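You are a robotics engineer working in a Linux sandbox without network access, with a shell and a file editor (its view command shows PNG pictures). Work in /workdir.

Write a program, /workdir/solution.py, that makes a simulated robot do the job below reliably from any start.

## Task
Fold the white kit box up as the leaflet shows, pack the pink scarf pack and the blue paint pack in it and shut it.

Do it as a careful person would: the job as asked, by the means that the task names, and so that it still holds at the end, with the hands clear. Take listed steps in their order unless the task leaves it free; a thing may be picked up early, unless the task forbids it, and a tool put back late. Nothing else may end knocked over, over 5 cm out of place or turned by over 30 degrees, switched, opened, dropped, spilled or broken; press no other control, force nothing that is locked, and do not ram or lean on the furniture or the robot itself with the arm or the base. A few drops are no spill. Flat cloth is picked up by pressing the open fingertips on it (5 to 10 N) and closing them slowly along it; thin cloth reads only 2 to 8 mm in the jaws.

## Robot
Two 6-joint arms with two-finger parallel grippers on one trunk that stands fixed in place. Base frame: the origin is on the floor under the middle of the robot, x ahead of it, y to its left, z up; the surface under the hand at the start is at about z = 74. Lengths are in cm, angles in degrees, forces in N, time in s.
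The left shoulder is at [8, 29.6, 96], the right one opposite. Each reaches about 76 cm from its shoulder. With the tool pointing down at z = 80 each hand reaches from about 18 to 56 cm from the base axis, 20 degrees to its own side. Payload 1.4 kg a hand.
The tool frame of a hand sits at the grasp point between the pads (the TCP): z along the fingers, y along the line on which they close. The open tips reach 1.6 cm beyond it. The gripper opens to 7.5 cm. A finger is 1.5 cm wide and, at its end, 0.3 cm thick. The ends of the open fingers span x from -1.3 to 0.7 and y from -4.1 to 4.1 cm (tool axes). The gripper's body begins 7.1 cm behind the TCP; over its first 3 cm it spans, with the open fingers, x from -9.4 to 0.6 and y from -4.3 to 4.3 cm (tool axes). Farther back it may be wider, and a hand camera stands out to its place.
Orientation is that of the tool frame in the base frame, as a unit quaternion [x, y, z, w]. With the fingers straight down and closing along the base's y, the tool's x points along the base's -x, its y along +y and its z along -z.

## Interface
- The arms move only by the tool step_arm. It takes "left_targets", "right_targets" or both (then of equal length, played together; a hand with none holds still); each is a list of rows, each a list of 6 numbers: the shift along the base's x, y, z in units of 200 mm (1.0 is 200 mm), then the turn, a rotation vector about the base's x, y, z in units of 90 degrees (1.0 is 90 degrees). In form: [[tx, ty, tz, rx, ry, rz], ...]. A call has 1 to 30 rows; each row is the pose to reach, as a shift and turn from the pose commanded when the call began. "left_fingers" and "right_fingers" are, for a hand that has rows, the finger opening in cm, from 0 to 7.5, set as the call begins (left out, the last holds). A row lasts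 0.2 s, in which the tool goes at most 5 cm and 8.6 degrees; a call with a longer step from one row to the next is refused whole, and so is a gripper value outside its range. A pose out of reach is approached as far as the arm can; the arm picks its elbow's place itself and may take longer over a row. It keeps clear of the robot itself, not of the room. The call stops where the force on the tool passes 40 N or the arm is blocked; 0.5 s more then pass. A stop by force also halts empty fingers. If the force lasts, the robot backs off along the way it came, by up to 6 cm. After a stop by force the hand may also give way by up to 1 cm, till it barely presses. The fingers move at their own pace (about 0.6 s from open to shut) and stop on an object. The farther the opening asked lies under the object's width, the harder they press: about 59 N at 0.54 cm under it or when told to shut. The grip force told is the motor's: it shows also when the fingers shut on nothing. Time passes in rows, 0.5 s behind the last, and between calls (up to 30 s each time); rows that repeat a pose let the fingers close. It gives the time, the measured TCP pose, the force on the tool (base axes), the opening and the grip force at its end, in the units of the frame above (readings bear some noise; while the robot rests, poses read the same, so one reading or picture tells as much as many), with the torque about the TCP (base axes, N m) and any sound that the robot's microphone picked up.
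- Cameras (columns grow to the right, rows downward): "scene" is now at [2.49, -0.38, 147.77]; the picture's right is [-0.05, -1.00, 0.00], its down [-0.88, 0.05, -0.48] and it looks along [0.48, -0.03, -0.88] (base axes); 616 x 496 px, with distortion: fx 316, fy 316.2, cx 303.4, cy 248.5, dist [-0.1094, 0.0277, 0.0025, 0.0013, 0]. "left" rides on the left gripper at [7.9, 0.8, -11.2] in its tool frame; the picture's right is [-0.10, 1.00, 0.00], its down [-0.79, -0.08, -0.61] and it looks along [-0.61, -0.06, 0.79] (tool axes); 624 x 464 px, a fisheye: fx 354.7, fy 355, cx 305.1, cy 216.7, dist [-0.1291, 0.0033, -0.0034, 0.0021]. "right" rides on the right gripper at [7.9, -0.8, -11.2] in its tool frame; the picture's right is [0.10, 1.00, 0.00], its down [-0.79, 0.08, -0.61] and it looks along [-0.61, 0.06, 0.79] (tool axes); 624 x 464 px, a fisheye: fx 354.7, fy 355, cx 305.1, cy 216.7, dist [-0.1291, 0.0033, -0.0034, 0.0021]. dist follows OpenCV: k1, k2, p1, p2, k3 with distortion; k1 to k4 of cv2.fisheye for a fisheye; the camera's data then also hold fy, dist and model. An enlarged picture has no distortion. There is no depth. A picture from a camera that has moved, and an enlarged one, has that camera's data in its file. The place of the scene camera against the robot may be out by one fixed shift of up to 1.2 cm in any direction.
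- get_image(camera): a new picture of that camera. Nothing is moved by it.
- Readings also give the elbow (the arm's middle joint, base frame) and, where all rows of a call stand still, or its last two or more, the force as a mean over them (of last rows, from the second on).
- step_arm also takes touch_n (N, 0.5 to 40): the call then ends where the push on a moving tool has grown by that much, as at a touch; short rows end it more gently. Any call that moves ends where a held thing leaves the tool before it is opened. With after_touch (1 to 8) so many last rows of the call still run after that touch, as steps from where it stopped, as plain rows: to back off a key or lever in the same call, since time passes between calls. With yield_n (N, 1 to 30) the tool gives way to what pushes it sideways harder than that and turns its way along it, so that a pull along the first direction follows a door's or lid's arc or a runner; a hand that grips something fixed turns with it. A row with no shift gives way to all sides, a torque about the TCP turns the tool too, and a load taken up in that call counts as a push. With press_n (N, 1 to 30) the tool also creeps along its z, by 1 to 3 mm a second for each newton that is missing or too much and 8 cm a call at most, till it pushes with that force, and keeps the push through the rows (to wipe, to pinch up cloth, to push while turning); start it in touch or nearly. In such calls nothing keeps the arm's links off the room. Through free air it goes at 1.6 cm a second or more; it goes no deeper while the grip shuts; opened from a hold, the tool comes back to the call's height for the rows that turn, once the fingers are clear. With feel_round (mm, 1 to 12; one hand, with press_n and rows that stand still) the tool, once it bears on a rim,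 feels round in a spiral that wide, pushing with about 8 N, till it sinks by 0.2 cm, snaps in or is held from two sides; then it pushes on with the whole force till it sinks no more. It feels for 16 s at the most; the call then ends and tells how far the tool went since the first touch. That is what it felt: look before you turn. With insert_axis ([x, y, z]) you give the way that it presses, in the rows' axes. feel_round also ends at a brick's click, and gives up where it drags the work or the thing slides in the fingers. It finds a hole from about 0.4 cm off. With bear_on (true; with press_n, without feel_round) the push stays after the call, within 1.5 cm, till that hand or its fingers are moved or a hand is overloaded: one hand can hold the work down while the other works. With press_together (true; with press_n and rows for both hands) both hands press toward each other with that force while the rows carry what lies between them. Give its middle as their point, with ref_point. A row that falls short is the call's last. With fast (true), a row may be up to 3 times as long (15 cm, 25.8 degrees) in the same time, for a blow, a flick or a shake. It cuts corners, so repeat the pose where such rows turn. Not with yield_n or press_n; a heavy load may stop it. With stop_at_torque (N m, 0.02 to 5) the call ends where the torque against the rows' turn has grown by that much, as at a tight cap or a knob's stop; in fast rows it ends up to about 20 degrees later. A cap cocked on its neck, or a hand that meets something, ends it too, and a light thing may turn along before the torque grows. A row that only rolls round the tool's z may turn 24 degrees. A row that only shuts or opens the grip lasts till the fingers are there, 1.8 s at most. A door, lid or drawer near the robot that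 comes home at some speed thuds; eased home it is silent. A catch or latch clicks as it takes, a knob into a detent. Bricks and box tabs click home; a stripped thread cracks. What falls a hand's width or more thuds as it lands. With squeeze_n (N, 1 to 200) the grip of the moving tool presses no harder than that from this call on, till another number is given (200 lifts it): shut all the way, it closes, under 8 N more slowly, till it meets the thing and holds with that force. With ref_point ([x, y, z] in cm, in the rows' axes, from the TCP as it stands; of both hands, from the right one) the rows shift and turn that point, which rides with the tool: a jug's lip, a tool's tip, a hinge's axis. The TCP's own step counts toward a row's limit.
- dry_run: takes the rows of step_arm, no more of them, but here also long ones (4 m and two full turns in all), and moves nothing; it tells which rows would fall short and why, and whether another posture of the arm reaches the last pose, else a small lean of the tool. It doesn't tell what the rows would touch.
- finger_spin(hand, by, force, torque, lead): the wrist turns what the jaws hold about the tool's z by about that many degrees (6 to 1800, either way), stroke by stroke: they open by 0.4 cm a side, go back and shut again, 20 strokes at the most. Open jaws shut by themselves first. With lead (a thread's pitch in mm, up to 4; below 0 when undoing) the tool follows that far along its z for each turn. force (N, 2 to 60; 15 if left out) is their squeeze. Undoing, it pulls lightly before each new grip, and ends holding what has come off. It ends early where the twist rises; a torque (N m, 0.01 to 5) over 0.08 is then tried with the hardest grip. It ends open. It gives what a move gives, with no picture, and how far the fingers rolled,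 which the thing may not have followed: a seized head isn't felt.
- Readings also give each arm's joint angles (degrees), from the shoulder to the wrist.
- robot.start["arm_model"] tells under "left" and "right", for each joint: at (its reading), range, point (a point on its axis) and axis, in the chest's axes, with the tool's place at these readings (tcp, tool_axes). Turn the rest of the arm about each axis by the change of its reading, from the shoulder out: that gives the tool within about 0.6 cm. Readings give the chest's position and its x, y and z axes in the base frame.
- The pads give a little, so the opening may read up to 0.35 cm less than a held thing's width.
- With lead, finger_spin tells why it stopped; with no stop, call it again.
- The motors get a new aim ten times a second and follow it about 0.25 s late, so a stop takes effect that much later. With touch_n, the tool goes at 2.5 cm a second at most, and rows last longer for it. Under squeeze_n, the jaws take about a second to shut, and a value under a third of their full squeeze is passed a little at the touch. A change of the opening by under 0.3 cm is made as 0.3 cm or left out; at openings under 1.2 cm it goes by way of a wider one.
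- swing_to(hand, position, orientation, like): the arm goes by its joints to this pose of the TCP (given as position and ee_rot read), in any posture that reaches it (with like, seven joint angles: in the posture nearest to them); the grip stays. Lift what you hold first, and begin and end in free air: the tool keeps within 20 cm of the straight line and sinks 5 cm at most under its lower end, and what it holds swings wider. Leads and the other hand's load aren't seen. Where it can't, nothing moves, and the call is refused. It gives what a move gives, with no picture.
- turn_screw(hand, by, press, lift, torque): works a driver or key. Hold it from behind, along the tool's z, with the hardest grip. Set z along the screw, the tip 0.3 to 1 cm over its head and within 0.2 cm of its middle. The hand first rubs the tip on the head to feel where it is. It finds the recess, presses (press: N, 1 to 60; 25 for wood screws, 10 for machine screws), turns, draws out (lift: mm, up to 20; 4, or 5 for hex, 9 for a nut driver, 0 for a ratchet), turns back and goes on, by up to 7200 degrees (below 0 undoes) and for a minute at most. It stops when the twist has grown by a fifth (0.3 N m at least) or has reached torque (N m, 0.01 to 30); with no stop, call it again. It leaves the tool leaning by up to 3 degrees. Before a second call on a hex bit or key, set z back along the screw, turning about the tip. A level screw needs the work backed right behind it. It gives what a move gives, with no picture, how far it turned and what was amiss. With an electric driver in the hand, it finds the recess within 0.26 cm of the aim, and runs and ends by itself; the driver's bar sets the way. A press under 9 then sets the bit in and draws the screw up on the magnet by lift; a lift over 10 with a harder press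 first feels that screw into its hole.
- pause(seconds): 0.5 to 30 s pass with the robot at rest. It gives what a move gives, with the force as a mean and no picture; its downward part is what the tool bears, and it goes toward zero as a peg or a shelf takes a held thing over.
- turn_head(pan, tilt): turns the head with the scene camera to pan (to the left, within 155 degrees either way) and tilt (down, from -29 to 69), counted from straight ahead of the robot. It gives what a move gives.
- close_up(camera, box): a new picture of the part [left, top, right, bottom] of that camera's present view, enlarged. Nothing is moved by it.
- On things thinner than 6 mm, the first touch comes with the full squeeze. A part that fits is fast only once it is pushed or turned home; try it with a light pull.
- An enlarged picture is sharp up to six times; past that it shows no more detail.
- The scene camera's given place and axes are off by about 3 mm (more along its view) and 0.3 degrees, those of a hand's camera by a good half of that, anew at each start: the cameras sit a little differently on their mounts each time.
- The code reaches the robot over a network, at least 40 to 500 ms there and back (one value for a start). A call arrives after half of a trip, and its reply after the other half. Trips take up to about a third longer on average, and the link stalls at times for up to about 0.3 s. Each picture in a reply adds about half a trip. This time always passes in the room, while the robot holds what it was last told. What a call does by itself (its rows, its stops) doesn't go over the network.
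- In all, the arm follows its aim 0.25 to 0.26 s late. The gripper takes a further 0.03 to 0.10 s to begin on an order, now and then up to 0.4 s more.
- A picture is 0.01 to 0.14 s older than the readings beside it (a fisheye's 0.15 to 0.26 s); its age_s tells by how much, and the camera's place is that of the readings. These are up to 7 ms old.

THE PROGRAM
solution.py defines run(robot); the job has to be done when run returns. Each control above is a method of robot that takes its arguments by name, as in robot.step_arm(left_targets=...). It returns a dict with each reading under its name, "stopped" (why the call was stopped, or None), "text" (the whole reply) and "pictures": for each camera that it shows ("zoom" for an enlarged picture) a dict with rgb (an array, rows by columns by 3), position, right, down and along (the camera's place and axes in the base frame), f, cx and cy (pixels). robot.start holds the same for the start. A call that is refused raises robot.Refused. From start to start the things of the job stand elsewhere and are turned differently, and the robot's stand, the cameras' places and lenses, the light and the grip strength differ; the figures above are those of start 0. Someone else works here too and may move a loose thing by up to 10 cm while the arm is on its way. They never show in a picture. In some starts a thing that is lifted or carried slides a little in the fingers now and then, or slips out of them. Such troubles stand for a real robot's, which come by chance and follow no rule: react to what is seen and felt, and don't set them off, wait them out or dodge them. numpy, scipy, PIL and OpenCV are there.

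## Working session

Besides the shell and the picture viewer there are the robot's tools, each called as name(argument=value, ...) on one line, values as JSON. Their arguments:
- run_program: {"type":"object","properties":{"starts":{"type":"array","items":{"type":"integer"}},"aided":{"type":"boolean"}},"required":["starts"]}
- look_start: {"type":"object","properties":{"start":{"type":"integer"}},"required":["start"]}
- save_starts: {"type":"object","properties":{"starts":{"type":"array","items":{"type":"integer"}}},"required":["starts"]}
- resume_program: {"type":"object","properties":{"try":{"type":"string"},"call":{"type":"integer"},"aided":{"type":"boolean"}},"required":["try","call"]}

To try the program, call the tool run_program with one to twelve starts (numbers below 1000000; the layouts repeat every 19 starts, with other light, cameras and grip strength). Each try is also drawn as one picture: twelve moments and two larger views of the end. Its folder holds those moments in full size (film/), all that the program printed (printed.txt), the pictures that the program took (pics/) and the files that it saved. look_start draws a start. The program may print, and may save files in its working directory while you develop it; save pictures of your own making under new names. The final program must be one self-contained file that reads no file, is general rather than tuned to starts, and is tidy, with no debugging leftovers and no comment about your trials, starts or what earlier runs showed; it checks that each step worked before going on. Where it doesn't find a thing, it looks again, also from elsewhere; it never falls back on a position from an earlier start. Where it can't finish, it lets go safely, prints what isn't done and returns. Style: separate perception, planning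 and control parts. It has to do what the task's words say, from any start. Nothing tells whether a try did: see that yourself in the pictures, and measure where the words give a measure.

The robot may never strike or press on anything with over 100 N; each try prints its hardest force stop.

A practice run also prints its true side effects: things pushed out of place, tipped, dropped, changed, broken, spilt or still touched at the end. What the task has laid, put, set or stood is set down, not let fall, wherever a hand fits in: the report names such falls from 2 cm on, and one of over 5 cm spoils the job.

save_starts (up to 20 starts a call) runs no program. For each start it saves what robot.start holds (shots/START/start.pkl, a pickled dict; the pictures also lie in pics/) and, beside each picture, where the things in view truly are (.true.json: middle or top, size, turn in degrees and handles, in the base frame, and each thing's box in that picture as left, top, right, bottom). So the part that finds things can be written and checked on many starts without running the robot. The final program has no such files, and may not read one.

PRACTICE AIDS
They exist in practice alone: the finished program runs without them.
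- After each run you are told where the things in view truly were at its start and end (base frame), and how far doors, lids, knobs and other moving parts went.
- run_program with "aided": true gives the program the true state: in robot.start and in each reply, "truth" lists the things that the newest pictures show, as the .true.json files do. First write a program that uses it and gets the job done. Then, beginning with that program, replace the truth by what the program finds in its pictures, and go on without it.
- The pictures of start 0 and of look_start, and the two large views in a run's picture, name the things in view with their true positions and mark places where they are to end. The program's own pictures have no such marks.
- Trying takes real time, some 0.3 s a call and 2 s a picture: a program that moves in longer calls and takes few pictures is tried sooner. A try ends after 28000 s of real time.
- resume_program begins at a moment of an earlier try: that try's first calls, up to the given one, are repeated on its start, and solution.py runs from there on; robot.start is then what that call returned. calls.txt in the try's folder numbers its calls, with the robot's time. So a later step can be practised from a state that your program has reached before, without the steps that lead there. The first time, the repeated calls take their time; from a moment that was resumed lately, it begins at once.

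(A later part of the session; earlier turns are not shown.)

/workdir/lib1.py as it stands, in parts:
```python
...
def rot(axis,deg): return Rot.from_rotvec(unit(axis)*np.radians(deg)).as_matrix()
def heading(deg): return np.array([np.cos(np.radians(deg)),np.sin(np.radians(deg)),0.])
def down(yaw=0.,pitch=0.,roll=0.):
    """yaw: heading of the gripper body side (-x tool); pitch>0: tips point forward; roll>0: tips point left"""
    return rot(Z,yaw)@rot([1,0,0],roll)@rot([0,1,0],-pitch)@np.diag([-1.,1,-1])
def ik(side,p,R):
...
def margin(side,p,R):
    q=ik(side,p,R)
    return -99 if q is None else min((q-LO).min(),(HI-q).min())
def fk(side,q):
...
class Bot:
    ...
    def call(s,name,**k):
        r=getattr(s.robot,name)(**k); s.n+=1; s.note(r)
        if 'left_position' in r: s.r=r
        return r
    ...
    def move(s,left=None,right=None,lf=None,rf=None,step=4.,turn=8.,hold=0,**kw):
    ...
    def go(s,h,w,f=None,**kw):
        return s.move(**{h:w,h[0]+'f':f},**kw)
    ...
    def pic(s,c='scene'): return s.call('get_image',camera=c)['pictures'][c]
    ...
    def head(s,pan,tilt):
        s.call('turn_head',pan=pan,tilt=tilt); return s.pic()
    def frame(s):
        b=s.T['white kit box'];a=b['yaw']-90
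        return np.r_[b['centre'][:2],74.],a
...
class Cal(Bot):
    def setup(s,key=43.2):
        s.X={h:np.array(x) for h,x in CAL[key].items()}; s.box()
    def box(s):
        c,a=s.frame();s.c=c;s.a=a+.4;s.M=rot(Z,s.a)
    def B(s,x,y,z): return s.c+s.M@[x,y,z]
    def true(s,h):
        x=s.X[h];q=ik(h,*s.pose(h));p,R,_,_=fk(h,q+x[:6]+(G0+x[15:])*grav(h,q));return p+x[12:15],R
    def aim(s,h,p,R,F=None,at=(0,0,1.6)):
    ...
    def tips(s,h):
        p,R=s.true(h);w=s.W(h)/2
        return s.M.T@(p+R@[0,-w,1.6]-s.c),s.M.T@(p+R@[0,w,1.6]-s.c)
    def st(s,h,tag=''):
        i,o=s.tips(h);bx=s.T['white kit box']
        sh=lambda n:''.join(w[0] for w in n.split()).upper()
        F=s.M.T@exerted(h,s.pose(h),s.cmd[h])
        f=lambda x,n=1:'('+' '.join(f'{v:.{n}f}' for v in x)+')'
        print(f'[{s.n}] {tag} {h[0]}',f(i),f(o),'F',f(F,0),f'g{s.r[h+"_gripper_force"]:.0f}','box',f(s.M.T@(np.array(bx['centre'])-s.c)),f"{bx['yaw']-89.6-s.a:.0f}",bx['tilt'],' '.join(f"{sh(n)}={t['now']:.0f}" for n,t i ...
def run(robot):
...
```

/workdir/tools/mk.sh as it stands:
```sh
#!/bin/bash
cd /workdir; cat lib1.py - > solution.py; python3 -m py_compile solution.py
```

View /tmp/a.png

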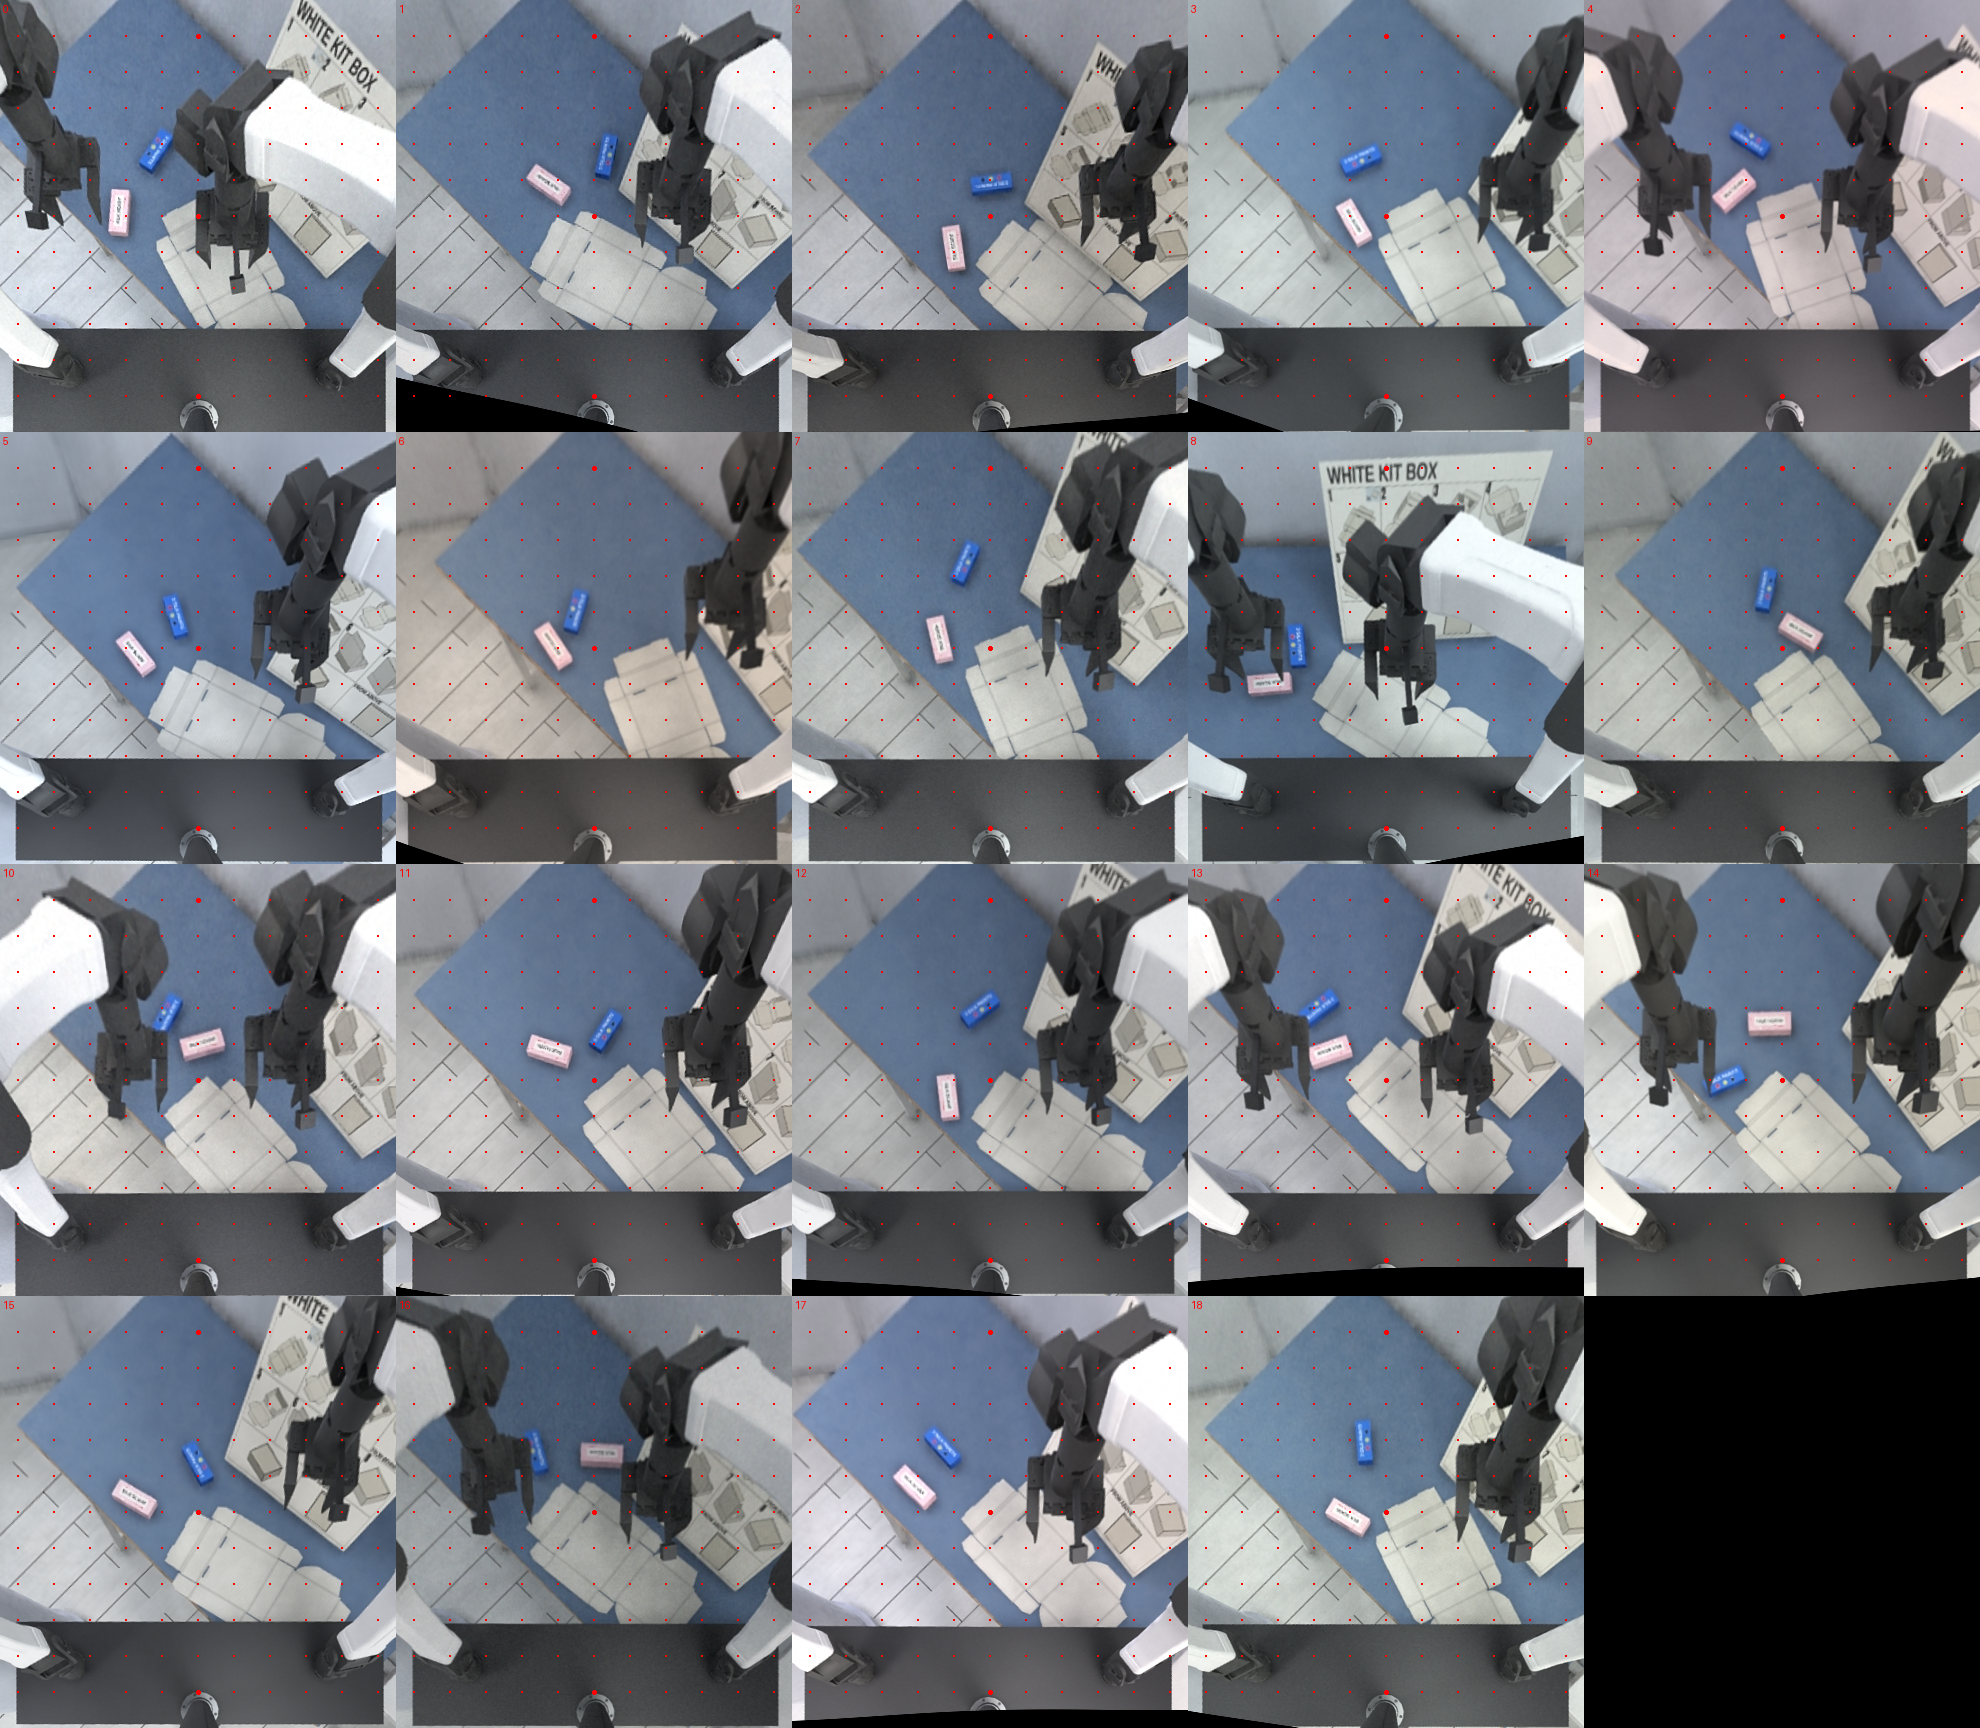

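```bash
cd /workdir && python3 - <<'E'
import pickle
L=pickle.load(open('runs/018_start13/log.pkl','rb'))
for i in list(range(6,12))+list(range(18,24))+list(range(30,36)):
    print(i,L[i].get('right_contact_force'),L[i].get('right_wrist_torque'),L[i].get('right_gripper_width'),L[i].get('clock'))
print(L[22]['text'][-600:])
E
tools/mk.sh <<'E'
def exp(b):
    b.setup(b.T['white kit box']['centre'][0]);h='right'
    b.move(left=([30,38,98],down(0,10)))
    b.head(-8,62)
    first=b.c[0]>42
    for sg,d,turn,press,sq in ([(1,.7,8,16,15),(-1,.7,2,16,15)] if first else [(1,1.5,8,16,15),(-1,.4,8,16,22)]):
        W=d+6
        def P(y,z,tilt,F=0,w=W,mid=False):
            return b.P(h,(0,sg*y,z),down(0,15,-sg*tilt),(0,-sg*w/2,1.6),-F*Z,(0,0,1.6) if mid else None)
        b.box();y0=8.65-d-.2;print('--',sg,d,turn,press,sq)
        b.go(h,P(y0,6,0),W)
        b.go(h,P(y0,.3,1),step=2)
        b.go(h,P(y0,.2,1,press,mid=True),step=1)
        b.go(h,P(y0+.2,.2,1,press,d+5.1,mid=True),0,squeeze_n=sq,hold=7);b.st(h,'squeeze')
        y=abs(b.tips(h)[sg<0][1]);w=b.W(h)
        b.go(h,[P(y,.2,-t,press,w-t/60) for t in np.arange(0,41,8)],turn=turn+.1);b.st(h,'rolled')
        b.go(h,P(y,.2,-40,8,7.4),7.4,hold=2)
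        b.go(h,P(y-1,7,-20,0,7.4));b.st(h,'away')
E
```

```text
6 [-3.3, -2.0, 18.6] [-0.28, -0.18, -0.02] 7.18 7.6
7 [-0.7, 2.0, 19.2] [-0.45, -0.28, -0.02] 6.78 10.4
8 [-3.3, -2.3, 17.8] [-0.62, -0.66, -0.11] 6.75 11.8
9 [-0.8, 0.2, 19.2] [-0.74, -0.72, -0.04] 6.69 13.0
10 [0.5, -0.5, 16.6] [-0.36, -0.35, 0.03] 4.62 14.7
11 [-2.3, -1.5, 16.9] [-0.26, -0.14, 0.03] 2.91 15.7
18 [-2.1, -2.3, 18.6] [-0.12, -0.24, -0.11] 7.36 33.2
19 [0.4, 2.3, 18.7] [-0.45, -0.25, -0.02] 6.91 35.9
20 [-2.3, -0.6, 18.9] [-0.61, -0.54, 0.02] 6.9 37.3
21 [0.5, 2.4, 18.9] [-0.68, -0.59, 0.0] 6.59 39.0
22 [1.1, 0.6, 0.8] [0.0, 0.08, -0.07] 6.22 40.5
23 [-5.1, -0.8, 22.0] [-0.41, -0.38, 0.06] 6.11 42.1
30 [-2.3, -2.1, 22.6] [-0.23, -0.04, -0.15] 7.39 60.3
31 [-0.4, 0.7, 20.1] [-0.24, -0.13, -0.09] 7.06 63.1
32 [0.1, 1.7, 20.4] [-0.74, -0.57, -0.06] 6.98 65.0
33 [-3.9, -1.1, 20.1] [-0.52, -0.61, 0.03] 6.4 66.6
34 [-8.3, 0.1, 19.1] [-0.28, -0.49, -0.05] 4.74 68.6
35 [-6.1, 2.0, 20.0] [-0.02, -0.19, 0.04] 4.67 70.8
rce: [1.1, 0.6, 0.8]
right_wrist_torque: [0.0, 0.08, -0.07]
right_gripper_width: 6.22
right_gripper_force: 0.1
right_joint angles: [36.7, 55.1, 0.0, 74.1, 53.3, 68.9, -6.3]
right_elbow: [25.0, -15.91, 111.11]
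right joints allow a turn about the tool's z of: [130.0, -110.0]
chest position: [0.0, -0.02, 95.99]
chest axes: [[1.0, 0.0, 0.0], [0.0, 1.0, 0.0], [0.0, 0.0, 1.0]]
head pan, tilt: [-8.1, 62.0]
stops so far: 1, the hardest at 40 N
stopped in row 4 (right hand): the force on the tool passed its limit at 40 N (the readings are from after the stop); the commanded pose is now the measured one
```

run_program(starts=[13,16], aided=true)

```text
start 13: the program ran to its end; ended at 30 s after 17 calls; force stops 0; side effects: none; picture: runs/022_start13/film.png
truly, at the start (base frame, cm): white kit box middle [43.2, -8.0, 74.1], turned 135.0 degrees; pink scarf pack middle [57.3, 15.2, 75.0], turned 109.0 degrees; white kit box inside top [43.1, -8.1, 74.3], turned 135.0 degrees; blue paint pack middle [69.4, 18.1, 74.9], turned 127.0 degrees; white kit box back wall middle [35.6, -15.6, 74.1], turned to -0.0 degrees (shut 90.0, open 0.0); white kit box right back ear middle [27.7, -7.7, 74.1], turned to 0.0 degrees (shut 90.0, open 0.0); white kit box lid middle [28.5, -22.9, 74.1], turned to 0.0 degrees (shut 90.0, open 0.0); white kit box right lid wing middle [21.0, -16.0, 74.1], turned to 0.0 degrees (shut 90.0, open 0.0); white kit box right side middle [35.2, -0.1, 74.1], turned to 0.0 degrees (shut 90.0, open 0.0); white kit box right front ear middle [42.8, 7.5, 74.1], turned to -0.0 degrees (shut 90.0, open 0.0); white kit box left back ear middle [43.7, -23.5, 74.1], turned to 0.0 degrees (shut 90.0, open 0.0); white kit box left lid wing middle [35.5, -30.3, 74.1], turned to 0.0 degrees (shut 90.0, open 0.0); white kit box lid flap middle [21.6, -29.8, 74.1], turned to 0.0 degrees (shut 90.0, open 0.0); white kit box left side middle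 [51.2, -15.9, 74.1], turned to 0.0 degrees (shut 90.0, open 0.0); white kit box front wall middle [50.7, -0.4, 74.1], turned to -0.0 degrees (shut 90.0, open 0.0); white kit box wall top middle [52.8, 1.7, 74.1], turned to -0.0 degrees (shut 90.0, open 0.0)
truly, at the end (base frame, cm): white kit box middle [43.2, -8.4, 74.1], turned 135.0 degrees; pink scarf pack middle [57.3, 15.2, 75.0], turned 109.0 degrees; white kit box inside top [43.1, -8.5, 74.3], turned 135.0 degrees; blue paint pack middle [69.4, 18.1, 74.9], turned 127.0 degrees; white kit box left side middle [51.1, -16.3, 74.2], turned to 0.0 degrees (shut 90.0, open 0.0); white kit box left back ear middle [43.6, -23.8, 74.2], turned to 0.1 degrees (shut 90.0, open 0.0); kit box leaflet middle [61.2, -26.5, 87.3], turned -134.0 degrees; white kit box left front ear middle [58.7, -8.7, 74.2], turned to 0.0 degrees (shut 90.0, open 0.0); white kit box back wall middle [35.6, -16.0, 74.1], turned to 0.0 degrees (shut 90.0, open 0.0); white kit box front wall middle [50.8, -0.8, 74.2], turned to 0.1 degrees (shut 90.0, open 0.0); white kit box wall top middle [52.8, 1.3, 74.2], turned to -0.0 degrees (shut 90.0, open 0.0); white kit box inner wall middle [54.8, 3.3, 74.2], turned to -0.0 degrees (shut 90.0, open 0.0); white kit box left lid wing middle [35.4, -30.6, 74.2], turned to 0.0 degrees (shut 90.0, open 0.0); white kit box right side middle [35.3, -0.5, 74.7], turned to 11.4 degrees (shut 90.0, open 0.0); white kit box lid middle [28.4, -23.2, 74.1], turned to -0.0 degrees (shut 90.0, open 0.0); white kit box right back ear middle [27.7, -8.0, 74.7], turned to 0.0 degrees (shut 90.0, open 0.0)
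truly, parts that move: white kit box back wall turns from 90 (shut) to 0 (open) degrees: -0 at the start, -0 to 0.1 on the way, 0 at the end; white kit box right back ear turns from 90 (shut) to 0 (open) degrees: 0 at the start, 0 to 0.1 on the way, 0 at the end; white kit box lid turns from 90 (shut) to 0 (open) degrees: 0 at the start, -0.1 to 0 on the way, -0 at the end; white kit box right lid wing turns from 90 (shut) to 0 (open) degrees: 0 at the start, 0 to 0 on the way, 0 at the end; white kit box right side turns from 90 (shut) to 0 (open) degrees: 0 at the start, 0 to 11.4 on the way, 11.4 at the end; white kit box right front ear turns from 90 (shut) to 0 (open) degrees: -0 at the start, -0 to -0 on the way, 0 at the end; white kit box left back ear turns from 90 (shut) to 0 (open) degrees: 0 at the start, 0 to 0.1 on the way, 0.1 at the end; white kit box left lid wing turns from 90 (shut) to 0 (open) degrees: 0 at the start, 0 to 0 on the way, 0 at the end
-- 1 0.7 8 16 15
[7] squeeze r (-0.2 8.1 0.2) (-0.2 13.8 -0.0) F (0 1 -16) g9 box (0.0 0.1 0.1) 0 0 
[8] rolled r (-0.2 8.4 0.1) (-0.2 10.4 1.7) F (-1 2 -12) g0 box (0.0 0.0 0.1) 0 0 RS=11
[10] away r (-0.1 7.1 6.8) (-0.1 14.1 9.4) F (-0 -0 1) g0 box (-0.1 -0.1 0.1) 0 0 RS=11
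-- -1 0.7 2 16 15
[14] squeeze r (-0.2 -13.6 -0.1) (-0.2 -8.8 -0.0) F (-0 0 -15) g9 box (0.0 0.0 0.1) 0 0 LS=2 RS=11
[15] rolled r (-0.3 -9.4 0.1) (-0.3 -9.3 0.1) F (-1 -1 -12) g0 box (-0.1 -0.4 0.1) 0 0 RS=11
[17] away r (-0.1 -14.8 9.5) (-0.1 -7.8 6.9) F (-0 1 -0) g0 box (-0.2 -0.2 0.1) 0 0 RS=11

start 16: the program ran to its end; ended at 26 s after 17 calls; force stops 0; side effects: none; picture: runs/022_start16/film.png
truly, at the start (base frame, cm): white kit box middle [40.0, -0.3, 74.1], turned 141.0 degrees; pink scarf pack middle [65.1, -1.8, 75.0], turned 87.0 degrees; white kit box inside top [39.9, -0.4, 74.3], turned 141.0 degrees; blue paint pack middle [65.9, 16.3, 74.9], turned -165.0 degrees; white kit box back wall middle [33.3, -8.7, 74.1], turned to -0.0 degrees (shut 90.0, open 0.0); white kit box right front ear middle [38.0, 15.1, 74.1], turned to -0.0 degrees (shut 90.0, open 0.0); white kit box lid middle [26.9, -16.6, 74.1], turned to 0.0 degrees (shut 90.0, open 0.0); white kit box right back ear middle [24.6, -1.6, 74.1], turned to 0.0 degrees (shut 90.0, open 0.0); white kit box right side middle [31.2, 6.7, 74.1], turned to 0.0 degrees (shut 90.0, open 0.0); white kit box left back ear middle [42.0, -15.7, 74.1], turned to 0.0 degrees (shut 90.0, open 0.0); white kit box right lid wing middle [18.7, -10.5, 74.1], turned to 0.0 degrees (shut 90.0, open 0.0); white kit box left lid wing middle [34.6, -23.3, 74.1], turned to 0.0 degrees (shut 90.0, open 0.0); white kit box front wall middle [46.7, 8.0, 74.1], turned to -0.0 degrees (shut 90.0, open 0.0); white kit box wall top middle [48.5, 10.3, 74.1], turned to -0.0 degrees (shut 90.0, open 0.0); white kit box inner wall middle [50.3, 12.5, 74.1], turned to -0.0 degrees (shut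 90.0, open 0.0); white kit box lid flap middle [20.8, -24.2, 74.1], turned to 0.0 degrees (shut 90.0, open 0.0)
truly, at the end (base frame, cm): white kit box middle [39.3, -0.4, 74.1], turned 141.0 degrees; pink scarf pack middle [65.1, -1.8, 75.0], turned 87.0 degrees; white kit box inside top [39.2, -0.5, 74.3], turned 141.0 degrees; blue paint pack middle [65.9, 16.3, 74.9], turned -165.0 degrees; white kit box left side middle [48.0, -7.3, 74.7], turned to 13.5 degrees (shut 90.0, open 0.0); white kit box left back ear middle [41.3, -15.6, 74.7], turned to 0.1 degrees (shut 90.0, open 0.0); white kit box left front ear middle [54.8, 1.0, 74.7], turned to -0.0 degrees (shut 90.0, open 0.0); white kit box front wall middle [46.1, 8.0, 74.2], turned to 0.3 degrees (shut 90.0, open 0.0); white kit box back wall middle [32.6, -8.7, 74.2], turned to 0.0 degrees (shut 90.0, open 0.0); white kit box wall top middle [47.9, 10.3, 74.2], turned to -0.0 degrees (shut 90.0, open 0.0); white kit box inner wall middle [49.7, 12.5, 74.2], turned to -0.0 degrees (shut 90.0, open 0.0); kit box leaflet middle [49.0, -30.0, 87.3], turned -132.0 degrees; white kit box left lid wing middle [33.9, -23.3, 74.2], turned to 0.0 degrees (shut 90.0, open 0.0); white kit box right side middle [30.7, 6.6, 75.0], turned to 18.8 degrees (shut 90.0, open 0.0); white kit box lid middle [26.2, -16.7, 74.2], turned to -0.0 degrees (shut 90.0, open 0.0); white kit box right back ear middle [24.0, -1.7, 75.0], turned to 0.0 degrees (shut 90.0, open 0.0)
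truly, parts that move: white kit box back wall turns from 90 (shut) to 0 (open) degrees: -0 at the start, -0 to 0.1 on the way, 0 at the end; white kit box right front ear turns from 90 (shut) to 0 (open) degrees: -0 at the start, -0 to -0 on the way, 0 at the end; white kit box lid turns from 90 (shut) to 0 (open) degrees: 0 at the start, -0.1 to 0 on the way, -0 at the end; white kit box right back ear turns from 90 (shut) to 0 (open) degrees: 0 at the start, 0 to 0.1 on the way, 0 at the end; white kit box right side turns from 90 (shut) to 0 (open) degrees: 0 at the start, 0 to 18.8 on the way, 18.8 at the end; white kit box left back ear turns from 90 (shut) to 0 (open) degrees: 0 at the start, 0 to 0.1 on the way, 0.1 at the end; white kit box right lid wing turns from 90 (shut) to 0 (open) degrees: 0 at the start, 0 to 0 on the way, 0 at the end; white kit box left lid wing turns from 90 (shut) to 0 (open) degrees: 0 at the start, 0 to 0 on the way, 0 at the end
-- 1 1.5 8 16 15
[7] squeeze r (-0.2 7.2 0.3) (-0.2 13.9 0.1) F (0 0 -17) g10 box (-0.0 0.2 0.1) 0 0 
[8] rolled r (-0.2 7.0 0.1) (-0.1 11.2 3.5) F (1 2 -13) g0 box (-0.0 0.2 0.1) 0 0 RS=19
[10] away r (-0.1 6.3 6.9) (-0.1 13.2 9.5) F (0 -0 0) g0 box (-0.1 0.2 0.1) 0 0 RS=19
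-- -1 0.4 8 16 22
[14] squeeze r (-0.2 -13.4 -0.2) (-0.2 -9.1 -0.0) F (-0 -0 -15) g14 box (0.0 0.1 0.1) 0 0 LS=2 RS=19
[15] rolled r (-0.0 -11.8 3.1) (-0.0 -8.7 0.5) F (1 -2 -16) g17 box (0.0 0.1 0.1) 0 0 LS=43 RS=19
[17] away r (0.1 -14.9 9.5) (0.0 -8.0 6.9) F (0 0 -0) g0 box (-0.4 0.3 0.1) 0 0 LS=14 RS=19
```

```bash
cd /workdir && tools/mk.sh <<'E'
def exp(b):
    b.pic();b.setup(40.0);h='right'
    for sg,name in [(1,'right side'),(-1,'left side')]:
        def P(y,z,tilt,F=0,pitch=15):
            return b.P(h,(0,sg*y,z),down(0,pitch,-sg*tilt),(0,0,1.6),-F*Z)
        b.box();th=np.radians(b.T[name]['now']);print('--',sg)
        b.go(h,P(11.3,7,0),6.2)
        b.go(h,P(11.3,.4,0),step=2);b.st(h,'down')
        b.go(h,P(11.2,.4,0),0,squeeze_n=12,hold=4);b.st(h,'squeeze')
        s=5*np.sin(th)-.2
        b.go(h,[P(8.65+2.5*np.cos(t),.2+5*np.sin(t)-s,0,2) for t in np.linspace(th,np.pi/2,8)],hold=3);b.st(h,'raised')
        b.go(h,b.cmd[h],1.0,hold=2);b.st(h,'loose')
        b.go(h,P(8.65,2,0),step=.7);b.st(h,'deeper')
        b.go(h,b.cmd[h],0,squeeze_n=40,hold=4);b.st(h,'grip')
        arc=lambda t:P(8.65-1.9*np.sin(np.radians(t)),.125+1.9*np.cos(np.radians(t)),-t,3)
        b.go(h,[arc(t) for t in range(0,56,5)]);b.st(h,'over')
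        b.pic()
        b.call('pause',seconds=20);b.st(h,'held')
        b.go(h,[arc(t) for t in range(55,-1,-5)]);b.st(h,'back')
        b.go(h,b.cmd[h],2.5,hold=2)
        b.go(h,P(8.9,8,0));b.st(h,'away')
E
```

```text
(no output)
```

resume_program(try="022_start16", call=17, aided=true)

```text
start 16: the program ran to its end; ended at 109 s after 27 calls; force stops 0; side effects: none; picture: runs/023_start16/film.png
truly, at the start (base frame, cm): white kit box middle [40.0, -0.3, 74.1], turned 141.0 degrees; pink scarf pack middle [65.1, -1.8, 75.0], turned 87.0 degrees; white kit box inside top [39.9, -0.4, 74.3], turned 141.0 degrees; blue paint pack middle [65.9, 16.3, 74.9], turned -165.0 degrees; white kit box back wall middle [33.3, -8.7, 74.1], turned to -0.0 degrees (shut 90.0, open 0.0); white kit box right front ear middle [38.0, 15.1, 74.1], turned to -0.0 degrees (shut 90.0, open 0.0); white kit box lid middle [26.9, -16.6, 74.1], turned to 0.0 degrees (shut 90.0, open 0.0); white kit box right back ear middle [24.6, -1.6, 74.1], turned to 0.0 degrees (shut 90.0, open 0.0); white kit box right side middle [31.2, 6.7, 74.1], turned to 0.0 degrees (shut 90.0, open 0.0); white kit box left back ear middle [42.0, -15.7, 74.1], turned to 0.0 degrees (shut 90.0, open 0.0); white kit box right lid wing middle [18.7, -10.5, 74.1], turned to 0.0 degrees (shut 90.0, open 0.0); white kit box left lid wing middle [34.6, -23.3, 74.1], turned to 0.0 degrees (shut 90.0, open 0.0); white kit box front wall middle [46.7, 8.0, 74.1], turned to -0.0 degrees (shut 90.0, open 0.0); white kit box wall top middle [48.5, 10.3, 74.1], turned to -0.0 degrees (shut 90.0, open 0.0); white kit box inner wall middle [50.3, 12.5, 74.1], turned to -0.0 degrees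 (shut 90.0, open 0.0); white kit box lid flap middle [20.8, -24.2, 74.1], turned to 0.0 degrees (shut 90.0, open 0.0)
truly, at the end (base frame, cm): white kit box middle [37.1, 1.5, 74.1], turned 140.0 degrees; pink scarf pack middle [65.1, -1.8, 75.0], turned 87.0 degrees; white kit box inside top [37.0, 1.4, 74.3], turned 140.0 degrees; blue paint pack middle [65.9, 16.3, 74.9], turned -165.0 degrees; white kit box left side middle [45.7, -5.6, 74.8], turned to 14.5 degrees (shut 90.0, open 0.0); white kit box left back ear middle [38.9, -13.8, 74.8], turned to 0.0 degrees (shut 90.0, open 0.0); white kit box left front ear middle [52.6, 2.7, 74.8], turned to -0.0 degrees (shut 90.0, open 0.0); white kit box back wall middle [30.3, -6.8, 74.2], turned to 0.0 degrees (shut 90.0, open 0.0); white kit box front wall middle [44.0, 9.8, 74.2], turned to 0.0 degrees (shut 90.0, open 0.0); white kit box wall top middle [45.8, 12.0, 74.2], turned to -0.0 degrees (shut 90.0, open 0.0); white kit box right side middle [30.3, 7.1, 76.7], turned to 84.9 degrees (shut 90.0, open 0.0); white kit box inner wall middle [47.6, 14.2, 74.2], turned to -0.0 degrees (shut 90.0, open 0.0); white kit box left lid wing middle [31.5, -21.4, 74.2], turned to 0.5 degrees (shut 90.0, open 0.0); white kit box right back ear middle [23.5, -1.1, 76.7], turned to -1.0 degrees (shut 90.0, open 0.0); white kit box right front ear middle [37.1, 15.5, 76.7], turned to -1.0 degrees (shut 90.0, open 0.0); kit box leaflet middle [49.0, -30.0, 87.3], turned -132.0 degrees
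truly, parts that move: white kit box back wall turns from 90 (shut) to 0 (open) degrees: -0 at the start, -0 to 0.5 on the way, 0 at the end; white kit box right front ear turns from 90 (shut) to 0 (open) degrees: -0 at the start, -14.3 to -0 on the way, -1 at the end; white kit box lid turns from 90 (shut) to 0 (open) degrees: 0 at the start, -0.1 to 0 on the way, -0 at the end; white kit box right back ear turns from 90 (shut) to 0 (open) degrees: 0 at the start, -14.5 to 0.1 on the way, -1 at the end; white kit box right side turns from 90 (shut) to 0 (open) degrees: 0 at the start, 0 to 143 on the way, 84.9 at the end; white kit box left back ear turns from 90 (shut) to 0 (open) degrees: 0 at the start, 0 to 0.1 on the way, 0 at the end; white kit box right lid wing turns from 90 (shut) to 0 (open) degrees: 0 at the start, 0 to 0 on the way, 0 at the end; white kit box left lid wing turns from 90 (shut) to 0 (open) degrees: 0 at the start, 0 to 0.5 on the way, 0.5 at the end
-- 1
[3] down r (0.1 8.1 0.7) (0.2 14.3 0.7) F (0 -0 -1) g0 box (0.0 0.0 0.1) 0 0 LS=14 RS=19
[4] squeeze r (0.3 9.6 1.2) (0.3 12.9 1.2) F (1 -0 -3) g10 box (0.1 -0.3 0.1) 0 0 LS=14 RS=26
[5] raised r (-0.7 7.7 3.1) (-0.7 9.4 3.1) F (-0 0 0) g7 box (-1.0 -3.0 0.4) -1 2 LS=14 RS=40
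[6] loose r (-0.7 7.8 3.1) (-0.7 9.1 3.1) F (-0 0 0) g9 box (-1.0 -3.1 0.2) -1 1 LS=14 RS=45
[7] deeper r (-0.4 7.9 2.8) (-0.4 9.2 2.7) F (2 0 -4) g11 box (-0.9 -3.2 0.1) -2 0 LS=14 RS=43
[8] grip r (-0.3 7.7 3.2) (-0.3 8.7 3.2) F (2 1 -6) g30 box (-0.8 -3.2 0.1) -2 0 LS=14 RS=51
[9] over r (0.7 6.6 2.5) (0.7 6.7 2.8) F (0 2 -6) g32 box (0.7 1.1 0.1) -1 0 LS=14 RBE=-3 RFE=-3 RS=138
[11] held r (0.6 6.4 2.3) (0.6 6.6 2.5) F (0 2 -6) g32 box (0.6 1.1 0.1) -1 0 LS=14 RBE=-14 RFE=-14 RS=143
[12] back r (0.8 9.5 4.4) (0.8 9.7 4.4) F (3 -2 -13) g31 box (0.6 1.3 0.1) -1 0 LS=14 RBE=-1 RFE=-1 RS=94
[14] away r (-0.2 7.6 7.9) (-0.2 10.1 7.9) F (-0 -0 0) g0 box (0.5 0.9 0.2) -1 0 LS=14 RBE=-1 RFE=-1 RS=85
-- -1
[16] down r (-0.0 -14.6 0.9) (0.0 -8.4 0.9) F (1 -0 -2) g0 box (0.0 0.0 0.2) 0 0 LS=14 RBE=-1 RFE=-1 RS=85
[17] squeeze r (-0.0 -13.2 0.6) (0.0 -9.4 0.6) F (0 -0 -1) g0 box (-0.0 0.5 0.1) 0 0 LS=14 RBE=-1 RFE=-1 RS=85
[18] raised r (-0.8 -8.6 3.4) (-0.8 -8.6 3.4) F (0 -0 0) g1 box (-0.5 2.0 0.2) 1 0 LS=17 RBE=-1 RFE=-1 RS=85
[19] loose r (-0.7 -9.1 3.4) (-0.7 -8.1 3.4) F (-0 -0 0) g0 box (-0.5 2.0 0.2) 1 0 LS=17 RBE=-1 RFE=-1 RS=85
[20] deeper r (-0.0 -9.3 2.3) (-0.0 -8.3 2.3) F (0 -0 -1) g0 box (-0.5 2.0 0.2) 1 0 LS=17 RBE=-1 RFE=-1 RS=85
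[21] grip r (-0.0 -8.8 2.2) (-0.0 -8.8 2.2) F (0 -0 -1) g15 box (-0.5 2.0 0.2) 1 0 LS=17 RBE=-1 RFE=-1 RS=85
[22] over r (-0.6 -6.9 0.6) (-0.6 -6.9 0.6) F (1 -1 -1) g14 box (-0.5 2.0 0.1) 0 0 LS=14 RBE=-1 RFE=-1 RS=85
[24] held r (-0.6 -6.9 0.6) (-0.6 -6.9 0.6) F (1 -0 -1) g15 box (-0.5 2.0 0.1) 1 0 LS=14 RBE=-1 RFE=-1 RS=85
[25] back r (-0.9 -8.4 1.3) (-0.9 -8.4 1.3) F (-0 -0 -1) g14 box (-0.5 2.0 0.1) 0 0 LS=14 RBE=-1 RFE=-1 RS=85
[27] away r (-0.2 -10.1 7.8) (-0.2 -7.6 7.8) F (-0 -0 0) g0 box (-0.5 2.0 0.1) 0 0 LS=14 RBE=-1 RFE=-1 RS=85
```

```bash
cd /workdir && cat > ops1.py <<'E'
CREASE={'right side':((0,8.65),90,4.98),'left side':((0,-8.65),-90,4.98),'inner wall':((13.93,0),0,4.83),
        'right lid wing':((-22,8.2),90,4.17),'left lid wing':((-22,-8.2),-90,4.17),'lid flap':((-28.56,0),180,4.17)}
def body_gap(h,p,R):
    q=ik(h,p,R)
    if q is None: return -99
    _,_,P,_=fk(h,q);g=[]
    for x,r in ((P[3],5),(P[4],4.5),(p+R@[7.9,0,-11.2],2.8),(p+R@[-4.4,0,-10],5.5),((P[2]+P[3])/2,4)):
        g.append(np.hypot(max(x[0]-14.5,0),max(x[2]-90,87-x[2],0))-r)
        g.append(np.hypot(np.linalg.norm(x[:2]-P[0][:2]),max(x[2]-100,88-x[2],0))-r-5)
    return min(min(g),(p+R@[7.9,0,-11.2])[2]-74-3)
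def score(b,h,poses):
    return min(min(margin(h,b.B(*pt)-b.M@L@[0,0,1.6],b.M@L),25,5*body_gap(h,b.B(*pt)-b.M@L@[0,0,1.6],b.M@L)) for pt,L in poses)
class Crease:
    def __init__(s,b,name,hands=('left','right')):
        s.b=b;s.name=name;o,a,s.L=CREASE[name];s.o=np.r_[o,0.];s.e=heading(a);s.t=np.cross(s.e,Z);s.a=a;best=None
        for h in hands:
            for s.flip in (1,-1):
                for s.pitch in range(-20,36,5):
                    v=score(b,h,[(s.pt(y,z),s.R(r)) for y,z,r in ((2,0,0),(2,7,0),(1,2,50),(-2,2,55),(0,7,30))])-abs(s.pitch)*.3
                    if best is None or v>best[0]: best=v,h,s.flip,s.pitch
        v,s.h,s.flip,s.pitch=best;print(name,best)
    def pt(s,y,z): return s.o+y*s.e+z*Z
    def R(s,roll): return rot(s.t,roll)@down(s.a-90*s.flip,s.pitch)
    def P(s,y,z,roll,F=0,w=0,mid=False):
        return s.b.P(s.h,s.pt(y,z),s.R(roll),(0,-s.flip*w/2,1.6),-F*Z,(0,0,1.6) if mid else None)
    def inner(s): return (s.b.tips(s.h)[s.flip<0]-s.o)@s.e
    def now(s): return s.b.T[s.name]['now']+(s.b.T['wall top']['now'] if s.name=='inner wall' else 0)
    def seat(s,d,sq,press):
        b,h=s.b,s.h;b.box();L=s.L*np.cos(np.radians(s.now()));W=min(7.4,L+d+1)
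        b.go(h,s.P(-d-.2,7,0,0,W),W)
        b.go(h,[s.P(-d-.2,1,0,0,W),s.P(-d-.2,.2,-1,press,W,True)],step=2)
        b.go(h,s.P(-d,.2,-1,press,L+d+.1,True),0,squeeze_n=sq,hold=7);b.st(h,'seat')
    def lift(s,d=1.4,sq=14,press=18,top=48,turn=12):
        b,h=s.b,s.h;s.seat(d,sq,press);y=s.inner();w=b.W(h)
        b.go(h,[s.P(y,.2,t,press,w-t/80) for t in np.linspace(0,top,int(top/turn)+1)[1:]],turn=25,step=10,fast=True);b.st(h,'rolled')
        b.go(h,s.P(y,.3,top,4,7.4),7.4,hold=1)
        b.go(h,[s.P(y-.5,3,top*.8,0,7.4),s.P(y-1,7,0,0,7.4)])
    def overfold(s,top=54,wait=20):
        b,h=s.b,s.h;th=np.radians(s.now());s.seat(.4,10,8);dep=s.L*np.sin(th)
        r=s.L-dep
        b.go(h,[s.P(s.L/2*np.cos(t),.2+s.L*np.sin(t)-dep,0,2) for t in np.linspace(th,np.pi/2,4)[1:]],0,squeeze_n=50,hold=3);b.st(h,'pinch')
        arc=lambda t:s.P(-r*np.sin(np.radians(t)),.125+r*np.cos(np.radians(t)),t,2)
        b.go(h,[arc(t) for t in np.linspace(0,top,8)]);b.st(h,'over')
        b.call('pause',seconds=wait)
        b.go(h,[arc(t) for t in np.linspace(top,0,8)])
        b.go(h,b.cmd[h],2.5,hold=2)
        b.go(h,s.P(.2,8,0))
    def fold(s,goal=78):
        for k in range(6):
            if s.now()>goal: break
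            s.lift() if s.now()<25 else s.overfold()
            s.b.st(s.h,'done')
PARK={'left':([28,38,98],down(0,10)),'right':([28,-38,98],down(0,10))}
def park(b,h):
    p,R=b.cmd[h];b.go(h,[(np.r_[p[:2],max(p[2],90)],R),PARK[h]])
E
cat > tools/mk.sh <<'E'
#!/bin/bash
cd /workdir; cat lib1.py ops1.py - > solution.py; python3 -m py_compile solution.py
E
python3 - <<'E'
s=open('/workdir/lib1.py').read()
s=s.replace("c,a=s.frame();s.c=c;s.a=a+.4;s.M=rot(Z,s.a)","""c,a=s.frame()
        ax=[(np.array(s.T[n]['axis'][:2]),o) for n,o in (('right side',0),('left side',180),('front wall',-90),('back wall',90)) if n in s.T]
        d=[(np.degrees(np.arctan2(v[1],v[0]))-o-a+180)%360-180 for v,o in ax];d=[x for x in d if abs(x)<1.1]
        s.c=c;s.a=a+(np.mean(d) if d else 0);s.M=rot(Z,s.a)""").replace("bx['yaw']-89.6-s.a","bx['yaw']-90-s.a")
open('/workdir/lib1.py','w').write(s)
E
tools/mk.sh <<'E'
def exp(b):
    b.setup(b.T['white kit box']['centre'][0])
    park(b,'left');b.head(-8,62)
    for n in ('right side','left side'):
        Crease(b,n,['right']).fold()
    park(b,'right');b.pic()
E
```

```text
(no output)
```

run_program(starts=[16], aided=true)

```text
start 16: the program ran to its end; ended at 119 s after 47 calls; force stops 0; side effects: none; picture: runs/024_start16/film.png
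truly, at the start (base frame, cm): white kit box middle [40.0, -0.3, 74.1], turned 141.0 degrees; pink scarf pack middle [65.1, -1.8, 75.0], turned 87.0 degrees; white kit box inside top [39.9, -0.4, 74.3], turned 141.0 degrees; blue paint pack middle [65.9, 16.3, 74.9], turned -165.0 degrees; white kit box back wall middle [33.3, -8.7, 74.1], turned to -0.0 degrees (shut 90.0, open 0.0); white kit box right front ear middle [38.0, 15.1, 74.1], turned to -0.0 degrees (shut 90.0, open 0.0); white kit box lid middle [26.9, -16.6, 74.1], turned to 0.0 degrees (shut 90.0, open 0.0); white kit box right back ear middle [24.6, -1.6, 74.1], turned to 0.0 degrees (shut 90.0, open 0.0); white kit box right side middle [31.2, 6.7, 74.1], turned to 0.0 degrees (shut 90.0, open 0.0); white kit box left back ear middle [42.0, -15.7, 74.1], turned to 0.0 degrees (shut 90.0, open 0.0); white kit box right lid wing middle [18.7, -10.5, 74.1], turned to 0.0 degrees (shut 90.0, open 0.0); white kit box left lid wing middle [34.6, -23.3, 74.1], turned to 0.0 degrees (shut 90.0, open 0.0); white kit box front wall middle [46.7, 8.0, 74.1], turned to -0.0 degrees (shut 90.0, open 0.0); white kit box wall top middle [48.5, 10.3, 74.1], turned to -0.0 degrees (shut 90.0, open 0.0); white kit box inner wall middle [50.3, 12.5, 74.1], turned to -0.0 degrees (shut 90.0, open 0.0); white kit box lid flap middle [20.8, -24.2, 74.1], turned to 0.0 degrees (shut 90.0, open 0.0)
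truly, at the end (base frame, cm): white kit box middle [39.7, 0.3, 74.2], turned 141.0 degrees; pink scarf pack middle [65.1, -1.8, 75.0], turned 87.0 degrees; white kit box inside top [39.6, 0.1, 74.3], turned 141.0 degrees; blue paint pack middle [65.9, 16.3, 74.9], turned -165.0 degrees; kit box leaflet middle [49.0, -30.0, 87.3], turned -132.0 degrees; white kit box lid flap middle [20.6, -23.7, 74.2], turned to 0.0 degrees (shut 90.0, open 0.0); white kit box left lid wing middle [34.4, -22.7, 74.2], turned to 0.7 degrees (shut 90.0, open 0.0); white kit box lid middle [26.6, -16.1, 74.1], turned to 0.1 degrees (shut 90.0, open 0.0); white kit box right front ear middle [39.4, 14.3, 76.7], turned to -0.8 degrees (shut 90.0, open 0.0); white kit box left back ear middle [40.0, -13.7, 76.7], turned to -0.8 degrees (shut 90.0, open 0.0); white kit box right lid wing middle [18.5, -10.0, 74.2], turned to 0.4 degrees (shut 90.0, open 0.0); white kit box back wall middle [33.0, -8.1, 74.2], turned to -0.1 degrees (shut 90.0, open 0.0); white kit box right side middle [32.7, 5.9, 76.7], turned to 82.8 degrees (shut 90.0, open 0.0); white kit box inner wall middle [50.0, 13.1, 74.2], turned to 0.0 degrees (shut 90.0, open 0.0); white kit box wall top middle [48.2, 10.9, 74.1], turned to 0.0 degrees (shut 90.0, open 0.0); white kit box right back ear middle [26.0, -2.4, 76.7], turned to -0.7 degrees (shut 90.0, open 0.0)
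truly, parts that move: white kit box back wall turns from 90 (shut) to 0 (open) degrees: -0 at the start, -0.4 to 0.3 on the way, -0.1 at the end; white kit box right front ear turns from 90 (shut) to 0 (open) degrees: -0 at the start, -8.4 to -0 on the way, -0.8 at the end; white kit box lid turns from 90 (shut) to 0 (open) degrees: 0 at the start, -0.3 to 0.1 on the way, 0.1 at the end; white kit box right back ear turns from 90 (shut) to 0 (open) degrees: 0 at the start, -8.7 to 0.1 on the way, -0.7 at the end; white kit box right side turns from 90 (shut) to 0 (open) degrees: 0 at the start, 0 to 140.3 on the way, 82.8 at the end; white kit box left back ear turns from 90 (shut) to 0 (open) degrees: 0 at the start, -9.5 to 0.2 on the way, -0.8 at the end; white kit box right lid wing turns from 90 (shut) to 0 (open) degrees: 0 at the start, 0 to 0.4 on the way, 0.4 at the end; white kit box left lid wing turns from 90 (shut) to 0 (open) degrees: 0 at the start, 0 to 0.7 on the way, 0.7 at the end
right side (22.0, 'right', 1, 10)
[6] seat r (-0.6 7.2 0.2) (-0.7 14.0 0.0) F (1 1 -18) g10 box (0.0 0.3 0.1) -0 0 
[7] rolled r (-0.7 7.2 0.0) (-0.6 9.4 2.2) F (1 3 -14) g0 box (0.0 0.3 0.1) -0 0 RS=4
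[9] done r (-0.1 6.2 6.8) (-0.2 13.6 6.8) F (-0 -0 1) g0 box (0.0 0.3 0.1) -0 0 RS=4
[12] seat r (-0.6 7.5 0.2) (-0.7 13.9 0.0) F (0 1 -19) g12 box (-0.0 0.2 0.1) -0 0 RS=5
[13] rolled r (-0.7 7.9 0.1) (-0.6 11.1 3.5) F (1 0 -14) g14 box (-0.1 -0.6 0.1) -0 0 RS=50
[15] done r (-0.1 6.5 6.8) (-0.1 13.9 6.8) F (-0 -0 1) g0 box (-0.2 -0.8 0.1) -0 0 RS=29
[18] seat r (-0.3 8.6 0.4) (-0.3 12.8 0.3) F (0 1 -9) g9 box (0.1 -0.1 0.1) 0 0 RS=31
[19] pinch r (0.3 9.0 2.7) (0.3 9.2 2.7) F (-0 -0 -1) g55 box (0.6 0.6 0.2) 0 0 RS=89
[20] over r (0.2 6.2 1.8) (0.2 6.3 2.0) F (-0 1 -1) g55 box (0.8 -0.4 0.3) 1 1 LS=1 RBE=-4 RFE=-4 RS=139
[24] done r (-0.1 7.4 7.8) (-0.1 10.0 7.7) F (-0 0 1) g0 box (0.6 -0.3 0.2) -1 0 LS=1 RBE=-1 RFE=-1 RS=84
left side (22.0, 'right', -1, 10)
[27] seat r (-0.7 -13.7 -0.4) (-0.7 -7.0 -0.2) F (0 -0 -17) g11 box (-0.0 -0.1 0.1) -0 0 LLW=1 LS=1 RBE=-1 RFE=-1 RS=84
[28] rolled r (-0.4 -10.5 3.9) (-0.6 -6.8 0.1) F (1 -2 -15) g0 box (-0.0 -0.1 0.1) -0 0 LLW=1 LS=20 RBE=-1 RFE=-1 RS=84
[30] done r (-0.1 -13.4 7.2) (-0.1 -6.0 7.2) F (-0 0 -1) g0 box (0.1 -0.2 0.1) -0 0 LLW=1 LS=20 RBE=-1 RFE=-1 RS=84
[33] seat r (-0.6 -13.4 -0.4) (-0.6 -6.6 -0.1) F (0 -0 -17) g10 box (-0.0 -0.1 0.1) -0 0 LLW=1 LS=20 RBE=-1 RFE=-1 RS=84
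[34] rolled r (-0.3 -10.2 3.6) (-0.4 -6.9 0.1) F (-0 -0 -14) g4 box (-0.2 1.0 0.1) 1 0 LLW=1 LS=60 RBE=-1 RFE=-1 RS=83
[36] done r (-0.1 -13.0 7.2) (-0.0 -5.6 7.2) F (-0 0 -1) g0 box (-0.2 1.2 0.1) 1 0 LLW=1 LS=34 RBE=-1 RFE=-1 RS=83
[39] seat r (-0.5 -12.3 0.0) (-0.4 -8.5 0.1) F (1 -0 -8) g6 box (-0.0 0.2 0.1) 0 0 LLW=1 LS=38 RBE=-1 RFE=-1 RS=83
[40] pinch r (-0.4 -8.4 1.7) (-0.4 -8.2 1.7) F (-0 -1 0) g26 box (-0.1 0.4 0.2) -1 0 LLW=1 LS=88 RBE=-1 RFE=-1 RS=83
[41] over r (-0.1 -6.7 1.5) (-0.1 -6.5 1.3) F (1 -1 -1) g28 box (0.0 0.6 0.2) 0 0 LBE=-3 LFE=-3 LLW=1 LS=139 RBE=-1 RFE=-1 RS=83
[45] done r (-0.1 -10.1 7.6) (-0.1 -7.5 7.7) F (0 -0 1) g0 box (-0.0 0.4 0.2) -1 0 LBE=-1 LFE=-1 LLW=1 LS=84 RBE=-1 RFE=-1 RS=83
```

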